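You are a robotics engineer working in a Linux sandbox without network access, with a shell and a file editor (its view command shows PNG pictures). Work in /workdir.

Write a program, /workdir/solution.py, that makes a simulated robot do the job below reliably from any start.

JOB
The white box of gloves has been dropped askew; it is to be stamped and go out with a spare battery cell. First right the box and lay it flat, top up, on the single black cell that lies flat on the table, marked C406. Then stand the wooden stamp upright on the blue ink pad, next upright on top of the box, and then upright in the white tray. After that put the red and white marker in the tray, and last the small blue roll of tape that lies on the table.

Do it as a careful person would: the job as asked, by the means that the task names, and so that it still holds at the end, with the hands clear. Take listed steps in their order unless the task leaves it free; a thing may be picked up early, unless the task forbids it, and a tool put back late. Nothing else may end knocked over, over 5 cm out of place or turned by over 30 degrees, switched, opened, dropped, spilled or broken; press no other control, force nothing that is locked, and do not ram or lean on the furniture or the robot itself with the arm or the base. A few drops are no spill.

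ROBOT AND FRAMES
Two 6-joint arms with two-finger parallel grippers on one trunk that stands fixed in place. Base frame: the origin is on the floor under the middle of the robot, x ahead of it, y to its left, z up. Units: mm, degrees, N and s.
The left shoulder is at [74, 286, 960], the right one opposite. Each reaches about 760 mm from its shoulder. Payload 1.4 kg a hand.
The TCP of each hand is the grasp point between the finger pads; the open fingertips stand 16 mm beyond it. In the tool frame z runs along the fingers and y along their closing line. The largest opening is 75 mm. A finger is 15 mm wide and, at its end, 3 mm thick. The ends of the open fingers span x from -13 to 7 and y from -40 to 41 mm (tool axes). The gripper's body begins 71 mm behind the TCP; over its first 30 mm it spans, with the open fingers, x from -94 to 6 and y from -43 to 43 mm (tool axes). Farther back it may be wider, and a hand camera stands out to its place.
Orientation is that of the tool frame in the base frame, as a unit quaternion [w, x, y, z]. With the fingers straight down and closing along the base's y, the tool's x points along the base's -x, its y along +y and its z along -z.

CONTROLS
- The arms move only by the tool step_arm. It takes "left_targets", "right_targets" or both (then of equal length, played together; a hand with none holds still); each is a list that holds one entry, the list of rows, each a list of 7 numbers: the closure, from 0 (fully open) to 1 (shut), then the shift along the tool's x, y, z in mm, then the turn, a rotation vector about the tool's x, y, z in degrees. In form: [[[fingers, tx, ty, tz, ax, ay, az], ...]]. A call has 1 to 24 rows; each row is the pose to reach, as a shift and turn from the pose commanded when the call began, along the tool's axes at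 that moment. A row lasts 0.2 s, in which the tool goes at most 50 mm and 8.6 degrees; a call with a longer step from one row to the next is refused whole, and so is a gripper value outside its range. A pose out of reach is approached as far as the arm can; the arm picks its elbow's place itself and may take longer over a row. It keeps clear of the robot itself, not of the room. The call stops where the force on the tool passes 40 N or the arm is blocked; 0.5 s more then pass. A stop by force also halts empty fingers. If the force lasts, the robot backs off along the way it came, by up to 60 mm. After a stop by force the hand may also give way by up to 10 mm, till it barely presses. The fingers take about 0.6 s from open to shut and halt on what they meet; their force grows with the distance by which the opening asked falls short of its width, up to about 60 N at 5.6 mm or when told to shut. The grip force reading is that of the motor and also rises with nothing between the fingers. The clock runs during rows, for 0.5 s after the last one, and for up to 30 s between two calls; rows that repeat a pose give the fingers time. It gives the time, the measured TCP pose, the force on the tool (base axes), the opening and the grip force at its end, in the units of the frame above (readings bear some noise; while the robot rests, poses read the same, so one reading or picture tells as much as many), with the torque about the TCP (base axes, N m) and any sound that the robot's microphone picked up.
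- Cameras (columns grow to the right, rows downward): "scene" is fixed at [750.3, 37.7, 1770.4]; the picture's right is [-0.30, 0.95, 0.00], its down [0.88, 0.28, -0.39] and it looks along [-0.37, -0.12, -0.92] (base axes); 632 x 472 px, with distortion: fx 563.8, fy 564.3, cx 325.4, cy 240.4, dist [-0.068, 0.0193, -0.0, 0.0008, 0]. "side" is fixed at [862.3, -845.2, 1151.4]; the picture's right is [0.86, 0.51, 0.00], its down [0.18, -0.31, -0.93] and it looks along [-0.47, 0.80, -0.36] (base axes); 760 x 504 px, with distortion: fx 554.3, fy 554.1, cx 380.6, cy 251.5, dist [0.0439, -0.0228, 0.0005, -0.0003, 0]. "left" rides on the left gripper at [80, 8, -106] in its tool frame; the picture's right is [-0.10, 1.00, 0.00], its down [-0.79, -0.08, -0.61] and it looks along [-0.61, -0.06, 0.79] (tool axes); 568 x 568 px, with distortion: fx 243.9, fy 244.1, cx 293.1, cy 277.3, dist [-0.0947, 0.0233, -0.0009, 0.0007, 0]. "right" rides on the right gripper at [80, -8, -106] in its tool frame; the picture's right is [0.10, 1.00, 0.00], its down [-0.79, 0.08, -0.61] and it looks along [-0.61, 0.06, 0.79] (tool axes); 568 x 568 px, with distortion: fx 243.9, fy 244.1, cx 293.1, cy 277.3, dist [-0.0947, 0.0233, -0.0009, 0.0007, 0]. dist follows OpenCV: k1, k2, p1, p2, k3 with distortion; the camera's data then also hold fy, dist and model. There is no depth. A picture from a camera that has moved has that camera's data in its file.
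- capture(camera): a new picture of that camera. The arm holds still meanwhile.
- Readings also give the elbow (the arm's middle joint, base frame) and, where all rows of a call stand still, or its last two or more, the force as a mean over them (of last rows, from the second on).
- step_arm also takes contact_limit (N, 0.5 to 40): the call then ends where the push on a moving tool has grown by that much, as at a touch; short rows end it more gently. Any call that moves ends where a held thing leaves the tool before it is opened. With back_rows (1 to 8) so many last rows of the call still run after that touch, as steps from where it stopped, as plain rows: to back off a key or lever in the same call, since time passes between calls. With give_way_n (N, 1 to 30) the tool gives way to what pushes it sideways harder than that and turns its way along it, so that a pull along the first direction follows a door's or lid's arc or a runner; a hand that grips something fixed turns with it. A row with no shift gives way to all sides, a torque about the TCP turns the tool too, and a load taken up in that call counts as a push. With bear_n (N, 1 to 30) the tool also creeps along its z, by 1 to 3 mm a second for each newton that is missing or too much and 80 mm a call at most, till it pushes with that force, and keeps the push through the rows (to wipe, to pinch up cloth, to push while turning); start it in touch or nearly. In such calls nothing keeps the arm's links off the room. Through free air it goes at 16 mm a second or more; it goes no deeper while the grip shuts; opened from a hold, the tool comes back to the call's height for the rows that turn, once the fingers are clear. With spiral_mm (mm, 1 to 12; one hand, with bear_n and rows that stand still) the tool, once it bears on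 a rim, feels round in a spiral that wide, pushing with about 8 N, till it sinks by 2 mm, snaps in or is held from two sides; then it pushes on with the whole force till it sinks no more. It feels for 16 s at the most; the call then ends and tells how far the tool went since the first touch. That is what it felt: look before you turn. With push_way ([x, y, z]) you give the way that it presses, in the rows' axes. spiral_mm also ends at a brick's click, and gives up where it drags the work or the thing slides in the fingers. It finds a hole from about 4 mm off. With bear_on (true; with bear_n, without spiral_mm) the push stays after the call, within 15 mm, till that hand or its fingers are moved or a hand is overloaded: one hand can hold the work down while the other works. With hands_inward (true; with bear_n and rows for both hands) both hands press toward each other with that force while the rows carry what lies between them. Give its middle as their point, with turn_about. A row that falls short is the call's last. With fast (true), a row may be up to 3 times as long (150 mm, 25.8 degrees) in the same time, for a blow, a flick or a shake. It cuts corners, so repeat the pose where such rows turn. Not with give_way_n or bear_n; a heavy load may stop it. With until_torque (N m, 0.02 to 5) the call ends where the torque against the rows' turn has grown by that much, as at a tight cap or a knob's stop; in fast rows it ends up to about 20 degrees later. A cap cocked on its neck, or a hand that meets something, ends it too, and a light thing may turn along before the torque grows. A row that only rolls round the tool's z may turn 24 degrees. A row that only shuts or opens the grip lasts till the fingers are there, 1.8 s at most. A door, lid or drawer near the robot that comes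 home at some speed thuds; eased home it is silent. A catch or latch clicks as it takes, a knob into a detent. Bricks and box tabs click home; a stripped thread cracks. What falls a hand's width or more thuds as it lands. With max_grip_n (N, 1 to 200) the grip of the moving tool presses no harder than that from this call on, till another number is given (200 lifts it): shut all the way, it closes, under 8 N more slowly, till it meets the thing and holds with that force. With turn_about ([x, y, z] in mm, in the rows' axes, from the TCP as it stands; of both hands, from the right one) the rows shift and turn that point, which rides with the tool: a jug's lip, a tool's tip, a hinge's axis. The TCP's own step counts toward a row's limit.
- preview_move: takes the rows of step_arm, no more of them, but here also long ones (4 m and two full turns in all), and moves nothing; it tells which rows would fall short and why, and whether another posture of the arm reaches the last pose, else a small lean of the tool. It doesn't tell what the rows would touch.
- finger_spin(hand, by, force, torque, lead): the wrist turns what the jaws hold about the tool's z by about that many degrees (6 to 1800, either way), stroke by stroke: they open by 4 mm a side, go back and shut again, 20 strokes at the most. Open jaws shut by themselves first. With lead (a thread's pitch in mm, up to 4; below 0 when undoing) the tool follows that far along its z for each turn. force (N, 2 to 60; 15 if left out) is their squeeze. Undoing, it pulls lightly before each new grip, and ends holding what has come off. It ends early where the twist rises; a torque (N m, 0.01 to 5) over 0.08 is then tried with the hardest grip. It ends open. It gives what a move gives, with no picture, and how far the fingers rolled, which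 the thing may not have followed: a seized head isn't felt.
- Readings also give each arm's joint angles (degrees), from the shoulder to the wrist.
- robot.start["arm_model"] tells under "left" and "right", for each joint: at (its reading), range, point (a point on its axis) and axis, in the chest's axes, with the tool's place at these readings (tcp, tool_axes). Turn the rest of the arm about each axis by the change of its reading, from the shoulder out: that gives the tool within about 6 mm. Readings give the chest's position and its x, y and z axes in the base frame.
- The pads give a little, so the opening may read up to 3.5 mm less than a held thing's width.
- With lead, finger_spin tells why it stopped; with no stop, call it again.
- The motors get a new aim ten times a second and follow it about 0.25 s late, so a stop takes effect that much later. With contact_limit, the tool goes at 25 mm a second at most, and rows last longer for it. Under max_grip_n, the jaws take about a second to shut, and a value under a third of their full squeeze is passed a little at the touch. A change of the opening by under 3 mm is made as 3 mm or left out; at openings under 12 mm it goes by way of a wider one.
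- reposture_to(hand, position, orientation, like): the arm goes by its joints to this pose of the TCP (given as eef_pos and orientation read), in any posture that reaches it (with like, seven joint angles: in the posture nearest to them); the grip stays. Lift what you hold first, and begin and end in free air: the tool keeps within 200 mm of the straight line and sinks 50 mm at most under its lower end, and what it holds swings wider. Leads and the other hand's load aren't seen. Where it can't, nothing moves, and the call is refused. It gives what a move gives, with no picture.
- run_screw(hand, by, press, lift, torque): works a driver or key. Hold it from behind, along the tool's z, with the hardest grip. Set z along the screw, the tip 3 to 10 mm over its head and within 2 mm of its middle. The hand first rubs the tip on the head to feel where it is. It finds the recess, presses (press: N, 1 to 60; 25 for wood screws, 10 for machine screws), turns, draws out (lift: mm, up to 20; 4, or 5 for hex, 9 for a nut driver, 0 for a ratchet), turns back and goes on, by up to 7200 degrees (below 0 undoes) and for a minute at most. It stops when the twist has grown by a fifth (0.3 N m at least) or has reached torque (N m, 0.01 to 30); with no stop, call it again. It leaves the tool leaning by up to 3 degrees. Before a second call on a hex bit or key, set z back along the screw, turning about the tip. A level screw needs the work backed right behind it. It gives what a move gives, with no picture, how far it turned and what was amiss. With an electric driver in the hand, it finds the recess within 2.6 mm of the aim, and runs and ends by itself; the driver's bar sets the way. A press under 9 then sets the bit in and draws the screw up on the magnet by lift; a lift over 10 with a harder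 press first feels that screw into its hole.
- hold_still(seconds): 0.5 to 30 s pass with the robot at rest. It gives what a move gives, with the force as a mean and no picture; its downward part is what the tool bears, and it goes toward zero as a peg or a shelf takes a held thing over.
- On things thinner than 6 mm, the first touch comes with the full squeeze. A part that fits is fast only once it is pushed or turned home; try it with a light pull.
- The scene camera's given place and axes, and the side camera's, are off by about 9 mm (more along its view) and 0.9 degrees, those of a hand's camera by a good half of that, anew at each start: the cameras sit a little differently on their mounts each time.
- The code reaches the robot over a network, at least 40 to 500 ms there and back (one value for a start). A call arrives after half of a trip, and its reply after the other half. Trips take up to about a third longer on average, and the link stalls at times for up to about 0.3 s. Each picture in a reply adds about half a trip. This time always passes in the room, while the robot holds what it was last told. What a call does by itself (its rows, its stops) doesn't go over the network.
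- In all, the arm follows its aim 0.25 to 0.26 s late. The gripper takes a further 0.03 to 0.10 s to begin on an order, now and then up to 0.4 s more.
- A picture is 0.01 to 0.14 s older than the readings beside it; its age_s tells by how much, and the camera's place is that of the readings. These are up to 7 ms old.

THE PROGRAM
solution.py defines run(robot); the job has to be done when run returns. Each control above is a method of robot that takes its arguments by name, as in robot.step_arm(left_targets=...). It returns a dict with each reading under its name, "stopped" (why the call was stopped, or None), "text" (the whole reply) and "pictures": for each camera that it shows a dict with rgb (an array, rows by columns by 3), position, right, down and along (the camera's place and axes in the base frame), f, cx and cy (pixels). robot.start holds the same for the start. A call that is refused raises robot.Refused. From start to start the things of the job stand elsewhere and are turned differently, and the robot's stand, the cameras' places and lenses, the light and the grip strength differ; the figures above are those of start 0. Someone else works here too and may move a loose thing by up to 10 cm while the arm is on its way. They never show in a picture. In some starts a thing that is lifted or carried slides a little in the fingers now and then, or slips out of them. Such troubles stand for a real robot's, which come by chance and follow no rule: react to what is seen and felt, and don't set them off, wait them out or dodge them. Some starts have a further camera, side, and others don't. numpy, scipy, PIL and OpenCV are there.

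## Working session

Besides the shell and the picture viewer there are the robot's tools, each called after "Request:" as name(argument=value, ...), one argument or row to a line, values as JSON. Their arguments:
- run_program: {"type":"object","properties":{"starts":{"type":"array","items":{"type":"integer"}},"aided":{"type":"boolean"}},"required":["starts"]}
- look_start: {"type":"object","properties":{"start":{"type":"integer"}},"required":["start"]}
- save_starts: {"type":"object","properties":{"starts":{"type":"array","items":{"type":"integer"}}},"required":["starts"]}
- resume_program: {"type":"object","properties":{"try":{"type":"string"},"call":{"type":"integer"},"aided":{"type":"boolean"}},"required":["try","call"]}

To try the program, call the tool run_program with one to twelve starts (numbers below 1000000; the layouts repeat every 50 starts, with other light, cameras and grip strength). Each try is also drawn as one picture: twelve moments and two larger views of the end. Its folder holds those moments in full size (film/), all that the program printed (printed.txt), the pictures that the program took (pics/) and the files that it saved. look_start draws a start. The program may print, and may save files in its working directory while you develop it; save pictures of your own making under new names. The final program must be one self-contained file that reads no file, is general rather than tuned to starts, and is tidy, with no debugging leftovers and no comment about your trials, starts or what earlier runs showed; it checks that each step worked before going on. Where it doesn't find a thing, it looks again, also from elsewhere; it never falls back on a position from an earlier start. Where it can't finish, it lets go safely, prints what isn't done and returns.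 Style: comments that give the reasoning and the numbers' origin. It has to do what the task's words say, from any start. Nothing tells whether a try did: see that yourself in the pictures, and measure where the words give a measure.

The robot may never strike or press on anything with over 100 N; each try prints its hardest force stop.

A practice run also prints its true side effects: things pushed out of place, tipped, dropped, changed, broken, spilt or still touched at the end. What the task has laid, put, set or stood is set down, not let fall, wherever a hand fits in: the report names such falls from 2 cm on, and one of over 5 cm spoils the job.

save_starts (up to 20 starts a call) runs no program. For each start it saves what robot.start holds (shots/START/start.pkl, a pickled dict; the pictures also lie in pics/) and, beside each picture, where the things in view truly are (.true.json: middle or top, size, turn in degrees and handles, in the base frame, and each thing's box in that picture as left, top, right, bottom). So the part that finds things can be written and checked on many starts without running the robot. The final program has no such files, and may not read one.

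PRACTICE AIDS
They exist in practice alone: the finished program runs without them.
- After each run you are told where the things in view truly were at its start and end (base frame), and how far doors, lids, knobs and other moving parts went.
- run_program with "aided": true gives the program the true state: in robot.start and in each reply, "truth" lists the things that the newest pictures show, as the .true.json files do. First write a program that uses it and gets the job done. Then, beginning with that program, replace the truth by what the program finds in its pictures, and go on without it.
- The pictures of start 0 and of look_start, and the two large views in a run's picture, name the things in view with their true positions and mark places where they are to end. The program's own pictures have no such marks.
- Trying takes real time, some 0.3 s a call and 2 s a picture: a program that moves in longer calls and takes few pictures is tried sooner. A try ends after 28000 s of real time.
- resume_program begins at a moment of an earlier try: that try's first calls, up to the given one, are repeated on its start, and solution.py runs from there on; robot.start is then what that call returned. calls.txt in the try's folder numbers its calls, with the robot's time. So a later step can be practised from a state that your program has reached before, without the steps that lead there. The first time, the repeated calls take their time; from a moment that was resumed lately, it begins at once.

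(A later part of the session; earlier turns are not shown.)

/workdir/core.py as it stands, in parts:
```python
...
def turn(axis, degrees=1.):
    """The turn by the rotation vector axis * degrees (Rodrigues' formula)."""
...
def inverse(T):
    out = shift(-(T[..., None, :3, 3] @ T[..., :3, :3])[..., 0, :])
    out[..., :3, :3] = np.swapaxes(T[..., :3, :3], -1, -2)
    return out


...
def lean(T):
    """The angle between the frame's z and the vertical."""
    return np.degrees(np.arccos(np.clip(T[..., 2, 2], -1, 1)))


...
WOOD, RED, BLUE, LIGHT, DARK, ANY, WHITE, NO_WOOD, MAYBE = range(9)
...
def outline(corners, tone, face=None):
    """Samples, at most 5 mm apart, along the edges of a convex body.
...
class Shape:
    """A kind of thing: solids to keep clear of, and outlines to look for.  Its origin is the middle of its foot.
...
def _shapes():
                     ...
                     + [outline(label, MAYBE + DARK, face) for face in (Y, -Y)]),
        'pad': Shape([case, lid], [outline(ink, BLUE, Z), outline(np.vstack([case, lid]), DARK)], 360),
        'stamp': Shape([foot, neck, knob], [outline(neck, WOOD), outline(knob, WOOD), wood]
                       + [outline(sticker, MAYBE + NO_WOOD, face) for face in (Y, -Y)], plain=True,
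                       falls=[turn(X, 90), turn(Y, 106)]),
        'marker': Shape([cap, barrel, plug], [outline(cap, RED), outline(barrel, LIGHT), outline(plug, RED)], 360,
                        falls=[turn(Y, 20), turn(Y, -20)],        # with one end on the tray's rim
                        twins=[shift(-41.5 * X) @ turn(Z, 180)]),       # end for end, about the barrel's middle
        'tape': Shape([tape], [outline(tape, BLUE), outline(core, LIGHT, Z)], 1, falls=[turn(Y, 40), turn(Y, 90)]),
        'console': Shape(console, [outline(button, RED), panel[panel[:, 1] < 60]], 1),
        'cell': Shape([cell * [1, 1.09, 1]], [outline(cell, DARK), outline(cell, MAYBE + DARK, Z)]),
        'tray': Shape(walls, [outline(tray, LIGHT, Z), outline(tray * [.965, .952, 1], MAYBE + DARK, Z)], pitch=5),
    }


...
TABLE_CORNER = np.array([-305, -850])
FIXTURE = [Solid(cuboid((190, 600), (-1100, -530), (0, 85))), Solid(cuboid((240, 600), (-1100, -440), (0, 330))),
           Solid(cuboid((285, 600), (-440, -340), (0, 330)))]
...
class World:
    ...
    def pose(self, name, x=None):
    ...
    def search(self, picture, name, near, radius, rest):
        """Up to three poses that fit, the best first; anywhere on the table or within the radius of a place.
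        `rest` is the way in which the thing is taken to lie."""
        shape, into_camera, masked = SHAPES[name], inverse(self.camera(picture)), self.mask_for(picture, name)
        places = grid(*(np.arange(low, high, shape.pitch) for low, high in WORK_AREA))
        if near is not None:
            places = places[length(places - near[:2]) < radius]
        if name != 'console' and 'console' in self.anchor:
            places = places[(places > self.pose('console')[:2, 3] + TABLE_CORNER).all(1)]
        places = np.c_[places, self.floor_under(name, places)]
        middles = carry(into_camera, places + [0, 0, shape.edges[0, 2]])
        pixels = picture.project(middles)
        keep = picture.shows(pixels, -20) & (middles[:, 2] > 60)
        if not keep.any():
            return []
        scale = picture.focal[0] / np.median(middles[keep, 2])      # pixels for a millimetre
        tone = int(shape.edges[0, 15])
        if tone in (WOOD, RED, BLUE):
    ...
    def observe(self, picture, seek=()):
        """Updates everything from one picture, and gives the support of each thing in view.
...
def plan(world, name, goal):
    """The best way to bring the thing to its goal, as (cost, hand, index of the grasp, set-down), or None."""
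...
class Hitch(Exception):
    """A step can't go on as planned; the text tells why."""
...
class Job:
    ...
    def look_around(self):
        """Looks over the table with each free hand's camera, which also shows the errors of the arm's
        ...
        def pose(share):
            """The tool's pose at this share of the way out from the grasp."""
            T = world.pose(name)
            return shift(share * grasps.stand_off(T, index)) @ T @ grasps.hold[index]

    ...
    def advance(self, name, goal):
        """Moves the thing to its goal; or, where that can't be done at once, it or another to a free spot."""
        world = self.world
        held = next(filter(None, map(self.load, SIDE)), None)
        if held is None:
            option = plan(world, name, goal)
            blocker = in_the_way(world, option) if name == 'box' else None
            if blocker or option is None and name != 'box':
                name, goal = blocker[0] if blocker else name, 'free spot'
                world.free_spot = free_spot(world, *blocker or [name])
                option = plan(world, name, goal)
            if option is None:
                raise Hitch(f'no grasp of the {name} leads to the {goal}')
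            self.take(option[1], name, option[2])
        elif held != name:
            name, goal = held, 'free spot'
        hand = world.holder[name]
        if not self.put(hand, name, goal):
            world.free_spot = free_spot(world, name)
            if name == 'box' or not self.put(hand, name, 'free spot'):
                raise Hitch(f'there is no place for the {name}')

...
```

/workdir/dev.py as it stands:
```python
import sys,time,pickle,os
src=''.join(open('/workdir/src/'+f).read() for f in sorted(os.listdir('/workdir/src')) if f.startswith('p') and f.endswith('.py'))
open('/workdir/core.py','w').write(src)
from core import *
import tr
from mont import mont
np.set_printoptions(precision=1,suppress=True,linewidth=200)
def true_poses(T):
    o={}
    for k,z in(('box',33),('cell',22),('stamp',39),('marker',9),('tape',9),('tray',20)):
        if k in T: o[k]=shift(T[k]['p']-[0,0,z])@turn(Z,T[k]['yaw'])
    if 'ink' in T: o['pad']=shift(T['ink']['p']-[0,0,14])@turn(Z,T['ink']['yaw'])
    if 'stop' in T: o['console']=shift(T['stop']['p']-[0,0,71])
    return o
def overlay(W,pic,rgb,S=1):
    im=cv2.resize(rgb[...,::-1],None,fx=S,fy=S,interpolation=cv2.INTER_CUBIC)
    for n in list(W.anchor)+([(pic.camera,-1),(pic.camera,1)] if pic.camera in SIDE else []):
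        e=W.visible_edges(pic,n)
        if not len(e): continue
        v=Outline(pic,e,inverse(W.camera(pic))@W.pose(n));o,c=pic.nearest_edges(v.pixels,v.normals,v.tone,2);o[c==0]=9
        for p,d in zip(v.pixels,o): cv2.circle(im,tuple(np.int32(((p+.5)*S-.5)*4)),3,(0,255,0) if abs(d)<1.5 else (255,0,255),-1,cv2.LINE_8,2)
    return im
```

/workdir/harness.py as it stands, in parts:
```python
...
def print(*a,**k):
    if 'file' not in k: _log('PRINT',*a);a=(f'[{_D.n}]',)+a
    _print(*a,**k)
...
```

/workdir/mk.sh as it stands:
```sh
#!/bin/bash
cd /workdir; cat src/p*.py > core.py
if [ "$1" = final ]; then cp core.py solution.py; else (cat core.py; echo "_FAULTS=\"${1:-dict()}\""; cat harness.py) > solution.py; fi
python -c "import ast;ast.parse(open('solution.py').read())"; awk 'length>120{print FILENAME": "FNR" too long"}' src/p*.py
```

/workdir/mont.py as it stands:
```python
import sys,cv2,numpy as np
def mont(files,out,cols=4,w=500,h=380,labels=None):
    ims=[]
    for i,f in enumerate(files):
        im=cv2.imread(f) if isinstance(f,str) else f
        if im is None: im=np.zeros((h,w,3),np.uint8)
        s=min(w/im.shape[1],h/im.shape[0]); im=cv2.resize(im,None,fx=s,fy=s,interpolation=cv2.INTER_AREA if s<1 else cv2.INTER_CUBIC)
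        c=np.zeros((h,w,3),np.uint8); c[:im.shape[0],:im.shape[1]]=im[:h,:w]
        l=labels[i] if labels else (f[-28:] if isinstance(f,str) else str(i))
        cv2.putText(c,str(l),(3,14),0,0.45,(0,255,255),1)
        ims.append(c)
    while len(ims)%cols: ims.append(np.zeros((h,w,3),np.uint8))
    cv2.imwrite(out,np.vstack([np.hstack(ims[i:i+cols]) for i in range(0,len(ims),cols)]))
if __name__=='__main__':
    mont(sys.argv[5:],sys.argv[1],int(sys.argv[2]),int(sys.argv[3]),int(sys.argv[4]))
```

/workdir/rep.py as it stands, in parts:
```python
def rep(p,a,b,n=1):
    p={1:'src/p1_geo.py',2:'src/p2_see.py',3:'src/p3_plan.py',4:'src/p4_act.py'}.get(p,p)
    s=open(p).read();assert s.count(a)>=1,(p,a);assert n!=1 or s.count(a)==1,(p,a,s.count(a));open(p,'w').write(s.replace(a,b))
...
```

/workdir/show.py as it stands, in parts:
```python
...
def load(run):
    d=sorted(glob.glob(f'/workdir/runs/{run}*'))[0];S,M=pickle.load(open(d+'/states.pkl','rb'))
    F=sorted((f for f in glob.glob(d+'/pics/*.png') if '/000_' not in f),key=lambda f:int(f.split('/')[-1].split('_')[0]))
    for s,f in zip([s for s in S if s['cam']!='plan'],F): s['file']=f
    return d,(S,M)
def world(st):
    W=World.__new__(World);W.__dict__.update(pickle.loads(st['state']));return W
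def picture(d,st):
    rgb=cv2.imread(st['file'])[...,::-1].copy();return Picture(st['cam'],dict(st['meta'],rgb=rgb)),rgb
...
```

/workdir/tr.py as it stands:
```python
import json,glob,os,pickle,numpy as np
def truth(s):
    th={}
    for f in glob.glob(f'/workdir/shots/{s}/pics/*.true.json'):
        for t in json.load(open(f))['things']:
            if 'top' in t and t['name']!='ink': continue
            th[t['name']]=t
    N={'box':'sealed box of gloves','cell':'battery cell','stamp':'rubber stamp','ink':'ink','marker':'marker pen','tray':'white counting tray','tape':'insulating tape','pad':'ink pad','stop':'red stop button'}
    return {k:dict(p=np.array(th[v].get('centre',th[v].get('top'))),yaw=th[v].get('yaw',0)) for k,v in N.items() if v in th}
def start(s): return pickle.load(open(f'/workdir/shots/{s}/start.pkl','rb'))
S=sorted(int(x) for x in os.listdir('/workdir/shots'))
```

```bash
cd /workdir && cat show.py t32.py t34.py; tail -50 runs/029_start151/log.txt | cut -c1-220
```

```text
from dev import *
import glob
def load(run):
    d=sorted(glob.glob(f'/workdir/runs/{run}*'))[0];S,M=pickle.load(open(d+'/states.pkl','rb'))
    F=sorted((f for f in glob.glob(d+'/pics/*.png') if '/000_' not in f),key=lambda f:int(f.split('/')[-1].split('_')[0]))
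    for s,f in zip([s for s in S if s['cam']!='plan'],F): s['file']=f
    return d,(S,M)
def world(st):
    W=World.__new__(World);W.__dict__.update(pickle.loads(st['state']));return W
def picture(d,st):
    rgb=cv2.imread(st['file'])[...,::-1].copy();return Picture(st['cam'],dict(st['meta'],rgb=rgb)),rgb
if __name__=='__main__':
    d,(S,M)=load(sys.argv[1]);ims=[];lab=[]
    for n in map(int,sys.argv[2:]):
        st=[s for s in S if s['n']==n and s['cam']!='plan'][0];W=world(st);pic,rgb=picture(d,st)
        sup=W.observe(pic,st['seek']);print(n,{k:round(float(v),2) for k,v in sup.items()})
        if not sup: print(W.fit(pic,W.lying(),W.x))
        ims.append(overlay(W,pic,rgb));lab.append(n)
    mont(ims,'v/a.png',min(len(ims),3) if len(ims)!=4 else 2,568,568,lab)
from show import *
name=sys.argv[1];A=[]
for d in sorted(sum([glob.glob(f'runs/{a}*') for a in sys.argv[2:]],[])):
    d,(S,M)=load(d[5:]);o=[]
    for s,nx in zip(S,S[1:]):
        if s['cam']=='plan' or name not in s['sup']: continue
        W=world(s)
        if name not in W.anchor: continue
        if s['cam'] in SIDE and length((W.tool(s['cam'])-W.pose(name))[:3,3])>170: continue
        pic,_=picture(d,s);sup=W.observe(pic,s['seek']).get(name,0);A.append((s['sup'][name],sup))
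        e=''
        if name in s['truth']:
            p,yaw,tilt,z=s['truth'][name];T=W.pose(name);da=(heading(T)-yaw+90)%180-90
            if abs(lean(T)-tilt)>4 or abs(da)>5: e=f'tilt {lean(T):.0f}/{tilt} da {da:.0f}'
        if sup<s['sup'][name]-.1 or e or sup<.55: o.append(f"{s['n']}{s['cam'][0]} {s['sup'][name]:.2f}>{sup:.2f} {e}")
    print(d[-11:],' | '.join(o),flush=True)
print(np.round(np.mean(A,0)*100),len(A))
# true poses of a thing over a run
from show import *
d,(S,M)=load(sys.argv[1]);name=sys.argv[2];last=None
for s in S:
    if s['cam']!='plan' and name in s['truth']:
        p=s['truth'][name][:3];held=pickle.loads(s['state'])['holder'].get(name)
        if not held and (last is None or length(p[0]-last[0])>2): print(s['n'],s['cam'][0],*p,end=' | ')
        last=p
print()
[219] look left 3.4s box82 pad59 sta90 cel98 tra68 mar63  d 0.7 0.2 err  held marker (array([518., 113., 775.]), 136.0, 2) est tilt 0 w 15.3
[220]  bring 1 miss [ 1.3 -0.3  1.2] 0.4 z 763
[221] look left 4.1s box71 pad56 sta84 tra67 mar63  d 1.6 0.3 err mar4 held marker (array([521., 113., 755.]), 135.0, 3) est tilt 0 w 15.3
[222]  bring 1 miss [ 0.4 -0.7  1.6] 0.3 z 751
[225] look left 3.0s box68 pad51 sta96 tra84 mar47  d 1.2 0.1 err mar4 held marker (array([523., 112., 735.]), 135.0, 3) est tilt 2 w 15.3
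[228] look left 1.1s box71 pad62 sta91 mar72 cel98 tra71  d 0.7 0.3 err 
[228] PLAN tape tray 1.0s (3.2, 'left', 210, array([-1.8,  3. ,  4. ]), array([ 56., -24.]), -150)
[232] look left 0.5s sta87 mar71 tap100 con84 tra95  d 2.5 0.7 err 
[234]  bring 2 miss [ 0.4 -0.   0.3] 0.5 z 785
[235] look left 0.5s pad69 mar76 tap100 con100 tra93  d 0.9 0.4 err 
[236]  bring 1 miss [1.1 1.1 0.4] 0.3 z 760
[237] look left 0.4s pad71 mar73 tap100 tra92  d 1.3 0.3 err 
[238]  bring 1 miss [-1.9  0.3 -0.4] 0.7 z 741
[240] look left 0.5s box73 pad63 tap95  d 0.9 0.2 err 
[242]  bring 1 miss [-1.7  0.7 -2.1] 0.4 z 796
[243] look left 0.5s pad74 mar77 con100 tra100 tap91  d 0.7 0.4 err  held tape (array([443., 250., 783.]), 13.0, 0) est tilt 1 w 59.7
[246] PRINT DROP tape [534.1 182.8 848.9]
[246] PRINT Trying again: emulated drop.
[251] look scene 0.6s box97 pad100 sta95 mar98 tap84 con100 cel84 tra96  d 0.0 0.0 err tap21
[251] PLAN tape tray 0.8s (2.9, 'left', 38, array([0.1, 0.2, 3.1]), array([ 48., -24.]), -105)
[251] PLAN tape tray 0.7s (2.9, 'left', 38, array([0.1, 0.2, 3.1]), array([ 48., -24.]), -105)
[256] look left 1.0s box100 sta91 mar80 tap9 con90 cel68 tra90  d 1.7 0.3 err tap22
[256] PRINT Trying again: the tape is not where it was.
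[261] look scene 0.5s box97 pad100 sta95 mar97 tap84 con99 cel81 tra96  d 0.0 0.0 err tap21
[261] PLAN tape tray 0.8s (3.7, 'left', 36, array([-1.5, -1.8,  3.5]), array([ 56., -16.]), 105)
[261] PLAN tape tray 0.7s (3.7, 'left', 36, array([-1.5, -1.8,  3.5]), array([ 56., -16.]), 105)
[265] look left 1.0s sta89 mar78 tap79 con91 cel95 tra96 MOVED ['tape'] d 0.7 0.4 err tap4
[265] PRINT Trying again: things have shifted around the tape.
[269] look scene 0.5s box97 pad100 sta95 mar98 tap96 con99 cel82 tra99  d 0.0 0.0 err tap4
[269] PLAN tape tray 0.4s (4.0, 'left', 5, array([2.2, 0. , 3.5]), array([ 48., -32.]), -60)
[273] look left 0.5s sta95 mar79 tap88 tra92  d 1.1 0.5 err 
[275]  bring 2 miss [-0.8 -0.2 -0.1] 0.3 z 806
[276] look left 0.5s sta87 mar75 tap78 tra88  d 1.2 0.2 err 
[277]  bring 1 miss [1.  0.2 0.8] 0.4 z 781
[278] look left 1.1s sta94 mar66 tap71 tra87  d 1.1 0.2 err 
[279]  bring 1 miss [-0.5  0.8 -0.6] 0.4 z 761
[281] look left 2.0s box93 mar63 tap53 tra83  d 0.3 0.1 err 
[283]  bring 1 miss [-1.3  0.3 -3. ] 0.6 z 816
[284] look left 2.6s sta87 mar67 tra91 tap58  d 1.0 0.1 err tap5 held tape (array([533., 180., 806.]), -21.0, 51) est tilt 54 w 60.6
[288] look scene 0.7s box97 pad100 con99 cel81 tra94 tap0  d 0.0 0.0 err tap5 held tape (array([556., 148., 789.]), 85.0, 3) est tilt 0 w 60.6
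[289] look left 1.5s sta68 mar75 con61 tra86 tap68  d 1.4 0.7 err tap5 held tape (array([556., 148., 789.]), 85.0, 3) est tilt 1 w 60.6
[290]  bring 1 miss [ 0.6 -0.9  2.1] 0.1 z 787
[291] look left 1.6s sta63 mar74 con66 tra88 tap75  d 1.1 0.1 err tap5 held tape (array([556., 147., 782.]), 85.0, 3) est tilt 0 w 60.6
[292]  bring 1 miss [0.1 0.4 1.6] 0.3 z 764
[293] look left 1.3s sta60 mar84 con40 tra94 tap71  d 0.9 0.1 err tap6 held tape (array([555., 148., 758.]), 86.0, 3) est tilt 0 w 60.6
[294]  bring 1 miss [ 0.1  0.5 -0.5] 0.2 z 752
[297] look left 0.2s tap0  d 0.4 0.1 err tap6 held tape (array([560., 145., 737.]), 85.0, 5) est tilt 2 w 60.6
[300] look left 1.3s sta63 mar65 tap86 con71 tra100  d 1.4 0.4 err 
[305] look scene 0.5s box97 pad100 sta95 mar100 tap100 con98 cel80 tra100  d 0.0 0.0 err 
[305] PRINT end t 682 cpu 132
```

```bash
cd /workdir && export OMP_NUM_THREADS=1 OPENBLAS_NUM_THREADS=1 && cat dev.py | head -40; python show.py 029_start150 282
```

```text
import sys,time,pickle,os
src=''.join(open('/workdir/src/'+f).read() for f in sorted(os.listdir('/workdir/src')) if f.startswith('p') and f.endswith('.py'))
open('/workdir/core.py','w').write(src)
from core import *
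import tr
from mont import mont
np.set_printoptions(precision=1,suppress=True,linewidth=200)
def true_poses(T):
    o={}
    for k,z in(('box',33),('cell',22),('stamp',39),('marker',9),('tape',9),('tray',20)):
        if k in T: o[k]=shift(T[k]['p']-[0,0,z])@turn(Z,T[k]['yaw'])
    if 'ink' in T: o['pad']=shift(T['ink']['p']-[0,0,14])@turn(Z,T['ink']['yaw'])
    if 'stop' in T: o['console']=shift(T['stop']['p']-[0,0,71])
    return o
def overlay(W,pic,rgb,S=1):
    im=cv2.resize(rgb[...,::-1],None,fx=S,fy=S,interpolation=cv2.INTER_CUBIC)
    for n in list(W.anchor)+([(pic.camera,-1),(pic.camera,1)] if pic.camera in SIDE else []):
        e=W.visible_edges(pic,n)
        if not len(e): continue
        v=Outline(pic,e,inverse(W.camera(pic))@W.pose(n));o,c=pic.nearest_edges(v.pixels,v.normals,v.tone,2);o[c==0]=9
        for p,d in zip(v.pixels,o): cv2.circle(im,tuple(np.int32(((p+.5)*S-.5)*4)),3,(0,255,0) if abs(d)<1.5 else (255,0,255),-1,cv2.LINE_8,2)
    return im
282 {'box': 0.99, 'pad': 1.0, 'stamp': 0.98, 'marker': 1.0, 'tape': 0.8, 'console': 1.0, 'cell': 0.86, 'tray': 0.97}
```

View /workdir/v/a.png

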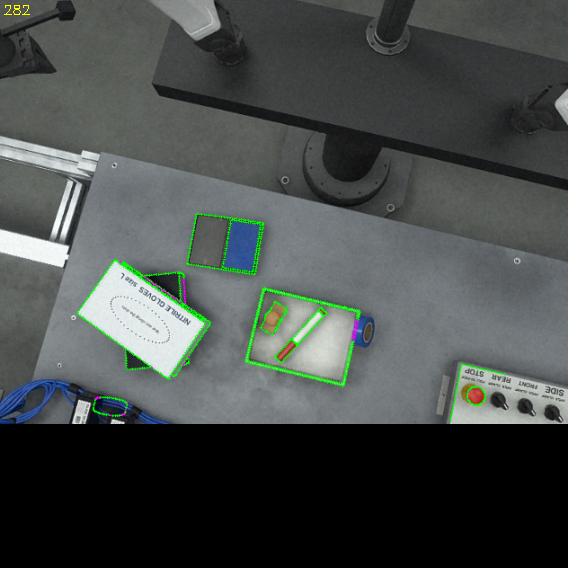

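```bash
cd /workdir && export OMP_NUM_THREADS=1 OPENBLAS_NUM_THREADS=1 && cat rep.py && cat > t35.py <<'E'
from show import *
d,(S,M)=load('029_start150')
st=[s for s in S if s['n']==284][0];W=world(st)
print((inverse(W.pose('console'))@W.pose('tape'))[:3,3],lean(W.pose('tape')))
# where things lie in the console's frame over all saved starts
import json
P={}
for f in sorted(glob.glob('shots/*/start.pkl')):
    n=int(f.split('/')[1])
    try: T=tr.truth(n)
    except Exception as e: print(e);break
    T=true_poses(T)
    if 'console' in T:
        for k in T: P.setdefault(k,[]).append(T[k][:2,3]-T['console'][:2,3])
for k,v in P.items(): print(k,len(v),np.min(v,0),np.max(v,0))
E
cat tr.py; python t35.py
```

```text
def rep(p,a,b,n=1):
    p={1:'src/p1_geo.py',2:'src/p2_see.py',3:'src/p3_plan.py',4:'src/p4_act.py'}.get(p,p)
    s=open(p).read();assert s.count(a)>=1,(p,a);assert n!=1 or s.count(a)==1,(p,a,s.count(a));open(p,'w').write(s.replace(a,b))
def span(p,a,b,new):
    p={1:'src/p1_geo.py',2:'src/p2_see.py',3:'src/p3_plan.py',4:'src/p4_act.py'}.get(p,p)
    s=open(p).read();i=s.index(a);j=s.index(b,i) if b else len(s);open(p,'w').write(s[:i]+new+s[j:])
import json,glob,os,pickle,numpy as np
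def truth(s):
    th={}
    for f in glob.glob(f'/workdir/shots/{s}/pics/*.true.json'):
        for t in json.load(open(f))['things']:
            if 'top' in t and t['name']!='ink': continue
            th[t['name']]=t
    N={'box':'sealed box of gloves','cell':'battery cell','stamp':'rubber stamp','ink':'ink','marker':'marker pen','tray':'white counting tray','tape':'insulating tape','pad':'ink pad','stop':'red stop button'}
    return {k:dict(p=np.array(th[v].get('centre',th[v].get('top'))),yaw=th[v].get('yaw',0)) for k,v in N.items() if v in th}
def start(s): return pickle.load(open(f'/workdir/shots/{s}/start.pkl','rb'))
S=sorted(int(x) for x in os.listdir('/workdir/shots'))
[ 186.3 -686.2   33.9] 90.81987961250428
box 27 [-120. -384.] [  -6. -172.]
cell 27 [ -11. -677.] [ 126. -457.]
stamp 27 [-277. -549.] [-112. -226.]
marker 27 [-279. -395.] [-121.  -80.]
tape 27 [-257. -176.] [-55. 122.]
tray 27 [ -99. -365.] [  15. -152.]
pad 27 [-262. -770.] [ -53. -392.]
console 27 [0. 0.] [0. 0.]
```

```bash
cd /workdir && grep -n -A45 'DROP stamp' runs/029_start152/log.txt | cut -c1-170 | head -90
```

```text
20:[41] PRINT DROP stamp [487.  -95.2 890.4]
21-[41] PRINT Trying again: emulated drop.
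22-[47] look scene 1.3s box97 pad97 sta87 mar91 tap100 con100 cel95 tra98 MOVED ['stamp'] d 0.0 0.0 err cel4
23-[47] PLAN box cell 6.1s (5.2, 'right', 1042, array([-86.,  17.,  32.]), array([0., 0.]), -90)
24-[47] BARE box cell 4.2s (3.7, 'right', 588, array([-81. ,  41. ,  32.5]), array([0., 0.]), -90)
25-[52] look right 0.5s box92 mar90 tap59 tra95  d 3.8 1.1 err cel4
26-[53]  bring 1 miss [-0.5  1.1 -0.9] 0.4 z 794
27-[54] look right 0.6s box78 mar100 tra90  d 1.7 0.3 err cel4
28-[55]  bring 1 miss [ 0.3 -0.   0.3] 0.4 z 794
29-[56] look right 0.6s box76 mar100 tra90  d 1.7 0.2 err cel4
30-[57]  bring 1 miss [1.4 0.2 0.7] 0.4 z 794
31-[58] look right 0.7s box89 mar100 tra84  d 1.0 0.2 err cel4
32-[60]  bring 2 miss [ 0.4 -0.   1.1] 0.3 z 794
33-[62] look right 0.9s box90 mar100 tra84  d 1.7 0.3 err cel4
34-[64]  bring 1 miss [ 0.8 -0.3  2. ] 0.3 z 849
35-[65] look right 1.8s tra83 box92  d 1.3 0.6 err box4 held box (array([549., 117., 844.]), -83.0, 2) est tilt 1 w 66.0
36-[67] look scene 0.6s pad99 sta86 mar93 tap100 con100 cel100 tra100 box99  d 0.0 0.0 err box4 mar4 tap4 held box (array([ 694., -185.,  854.]), -104.0, 1) est tilt 1 w 
37-[68] look right 1.2s pad74 cel96 tra100 box94  d 2.0 0.6 err box4 mar4 tap4 held box (array([ 694., -185.,  854.]), -104.0, 1) est tilt 1 w 65.8
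38-[69]  bring 1 miss [-0.2  0.3  1.5] 0.2 z 844
39-[70] look right 0.9s pad90 cel98 tra96 box95  d 0.8 0.2 err box4 mar4 tap4 held box (array([ 694., -184.,  841.]), -104.0, 2) est tilt 0 w 65.8
40-[71]  bring 1 miss [-0.5  1.2  0. ] 0.2 z 821
41-[72] look right 0.7s pad91 cel95 tra95 box96  d 0.9 0.3 err mar4 tap4 held box (array([ 694., -183.,  816.]), -103.0, 2) est tilt 1 w 65.8
42-[73]  bring 1 miss [ 0.2  0.2 -0.6] 0.5 z 809
43-[76] look right 0.9s pad71 cel98 tra67 box96  d 1.0 0.3 err box4 mar4 tap4 held box (array([ 694., -183.,  798.]), -103.0, 1) est tilt 0 w 65.8
44-[79] look right 0.9s box98 cel99 tra53  d 1.2 0.2 err mar4 tap5
45-[79] PLAN stamp pad 0.1s None
46-[79] PLAN stamp freespot 0.2s (9.8, 'left', 437, array([ 1.7, -6.5, 53.3]), array([0., 0.]), -15)
47-[87] look left 0.7s box93 pad94 sta96 mar89 cel98 tra97  d 5.7 0.5 err mar4 tap4
48-[88]  bring 1 miss [-0.6  0.3  2.3] 0.6 z 786
49-[89] look left 0.8s box77 pad88 sta93 cel100  d 1.4 0.1 err mar4 tap4
50-[92]  bring 3 miss [-1.5  1.8 -5.2] 0.6 z 762
51-[93] look left 0.6s box83 pad90 sta91 cel100  d 2.3 0.3 err mar4 tap4
52-[95]  bring 2 miss [ 1.5 -3.3  6.6] 1.2 z 742
53-[97] look left 0.6s box80 pad81 sta91 cel100  d 1.9 0.2 err mar4 tap4
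54-[99]  bring 2 miss [ 2.6 -1.8  4.8] 0.7 z 742
55-[101] look left 0.5s box81 pad82 sta92 cel100  d 1.7 0.2 err mar4 tap4
56-[103]  bring 2 miss [ 2.8 -2.9  8.2] 1.1 z 743
57-[105] look left 0.4s box81 pad89 sta95 cel100  d 3.7 0.2 err mar4 tap4
58-[105] PRINT Trying again: the fingers do not get around the stamp.
59-[111] look scene 0.7s box99 pad97 sta87 mar89 tap100 con100 cel100 tra100  d 0.0 0.0 err tap4
60-[111] PLAN stamp pad 0.0s None
61-[111] PLAN stamp freespot 0.2s (9.0, 'left', 435, array([ 1.4, -5.3, 52.5]), array([0., 0.]), -15)
62-[115] look left 0.5s box91 pad93 sta94 mar84 cel98 tra98  d 3.8 0.4 err tap4
63-[118]  bring 3 miss [-0.1 -1.5  4.6] 0.5 z 786
64-[119] look left 0.4s box89 pad84 sta85 cel97  d 1.8 0.1 err tap4
65-[122]  bring 3 miss [ 0.6 -1.4  4.7] 0.6 z 761
```

```bash
cd /workdir && export OMP_NUM_THREADS=1 OPENBLAS_NUM_THREADS=1 && cp -r src src_v4 && python - <<'E'
from rep import *
rep(2,"""            places = places[(places > self.pose('console')[:2, 3] + TABLE_CORNER).all(1)]
""","""            local = places - self.pose('console')[:2, 3]
            # The fixture's blue hoses, which hang out of it a little, can look like the tape.
            taken = [((local > solid.corners[0, :2] - 25) & (local < solid.corners[-1, :2] + 25)).all(1)
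                     for solid in FIXTURE]
            places = places[(local > TABLE_CORNER).all(1) & ~np.any(taken, 0)]
""")
rep(1,"""        'tape': Shape([tape], [outline(tape, BLUE), outline(core, LIGHT, Z)], 1, falls=[turn(Y, 40), turn(Y, 90)]),
""","""        'tape': Shape([tape], [outline(tape, BLUE), outline(core, LIGHT, Z)], 1, falls=turn(Y, [35, 60, 90])),
""")
rep(4,"""            if option is None:
                raise Hitch(f'no grasp of the {name} leads to the {goal}')
""","""            if option is None:
                world.trust[name] = 0       # it may have been mistaken for something else
                self.look_around()
                raise Hitch(f'no grasp of the {name} leads to the {goal}')
""")
E
python show.py 029_start150 282; python - <<'E'
import sys;sys.path.insert(0,'/workdir')
from show import *
d,(S,M)=load('029_start150')
st=[s for s in S if s['n']==282][0];W=world(st);pic,rgb=picture(d,st);W.observe(pic,st['seek'])
print(W.pose('tape')[:3,3],lean(W.pose('tape')),st['truth']['tape'],plan(W,'tape','tray'))
d,(S,M)=load('029_start151')
st=[s for s in S if s['n']==251][0];W=world(st);pic,rgb=picture(d,st);print(W.observe(pic,st['seek']))
print(W.pose('tape')[:3,3],lean(W.pose('tape')),st['truth']['tape'])
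E
```

```text
282 {'box': 0.99, 'pad': 1.0, 'stamp': 0.98, 'marker': 1.0, 'tape': 1.0, 'console': 1.0, 'cell': 0.86, 'tray': 1.0}
[533.9  84.2 743.9] 59.19604381298468 (array([533.,  90., 751.]), 162.0, 59, 9) (np.float64(2.5074473172413247), 'left', np.int64(250), array([[  0.5,   0.9,   0. ,  48. ],
       [ -0.9,   0.5,   0. , -24. ],
       [  0. ,   0. ,   1. ,   3. ],
       [  0. ,   0. ,   0. ,   1. ]]))
{'box': np.float64(0.9688074291698751), 'pad': np.float64(1.0), 'stamp': np.float64(0.9510140209611818), 'marker': np.float64(0.980666364611084), 'tape': np.float64(0.8397960794334963), 'console': np.float64(0.999200095788537), 'cell': np.float64(0.8361913303005838), 'tray': np.float64(0.9579019090777717)}
[532.5 178.3 722.9] 0.005419182398867444 (array([534., 181., 754.]), -20.0, 51, 9)
```

```bash
cd /workdir && ./mk.sh && grep -c . solution.py && grep _FAULTS= solution.py; cat chk.py
```

```text
1406
_FAULTS="dict()"
import sys,glob,re
for run in sys.argv[1:]:
  for d in sorted(glob.glob(f'runs/{run}*'),key=lambda s:(s.split('_')[0],int(s.split('start')[-1]))):
    try: L=open(d+'/log.txt').read().split('\n')
    except Exception: continue
    pl=[re.search(r"PLAN (\w+) (\w+) \S+ (?:\(([\d.]+), '(\w))?",l) for l in L if 'PLAN' in l]
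    print(d[5:],' '.join(f'{m[1][:3]}>{m[2][:3]}:{m[3]}{m[4]}' for m in pl))
    for l in L:
        if 'TEXT' in l or ('PRINT' in l and 'end t' not in l) or 'Error' in l or 'File' in l: print('    ',l[:200])
        m=re.search(r'MOVED (\[.*?\])',l)
        n=int(l[1:l.index(']')]) if l.startswith('[') else 0
        if m and n>20 and m[1]!="['console']": print('    ',l[:170])
        elif ' err ' in l and n>18:
            e=[x for x in re.findall(r'([a-z]{3})(\d+)',l.split(' err ')[1].split('held')[0]) if x[0]!='con' and int(x[1])>9]
            if e: print('    ',l[:170])
```

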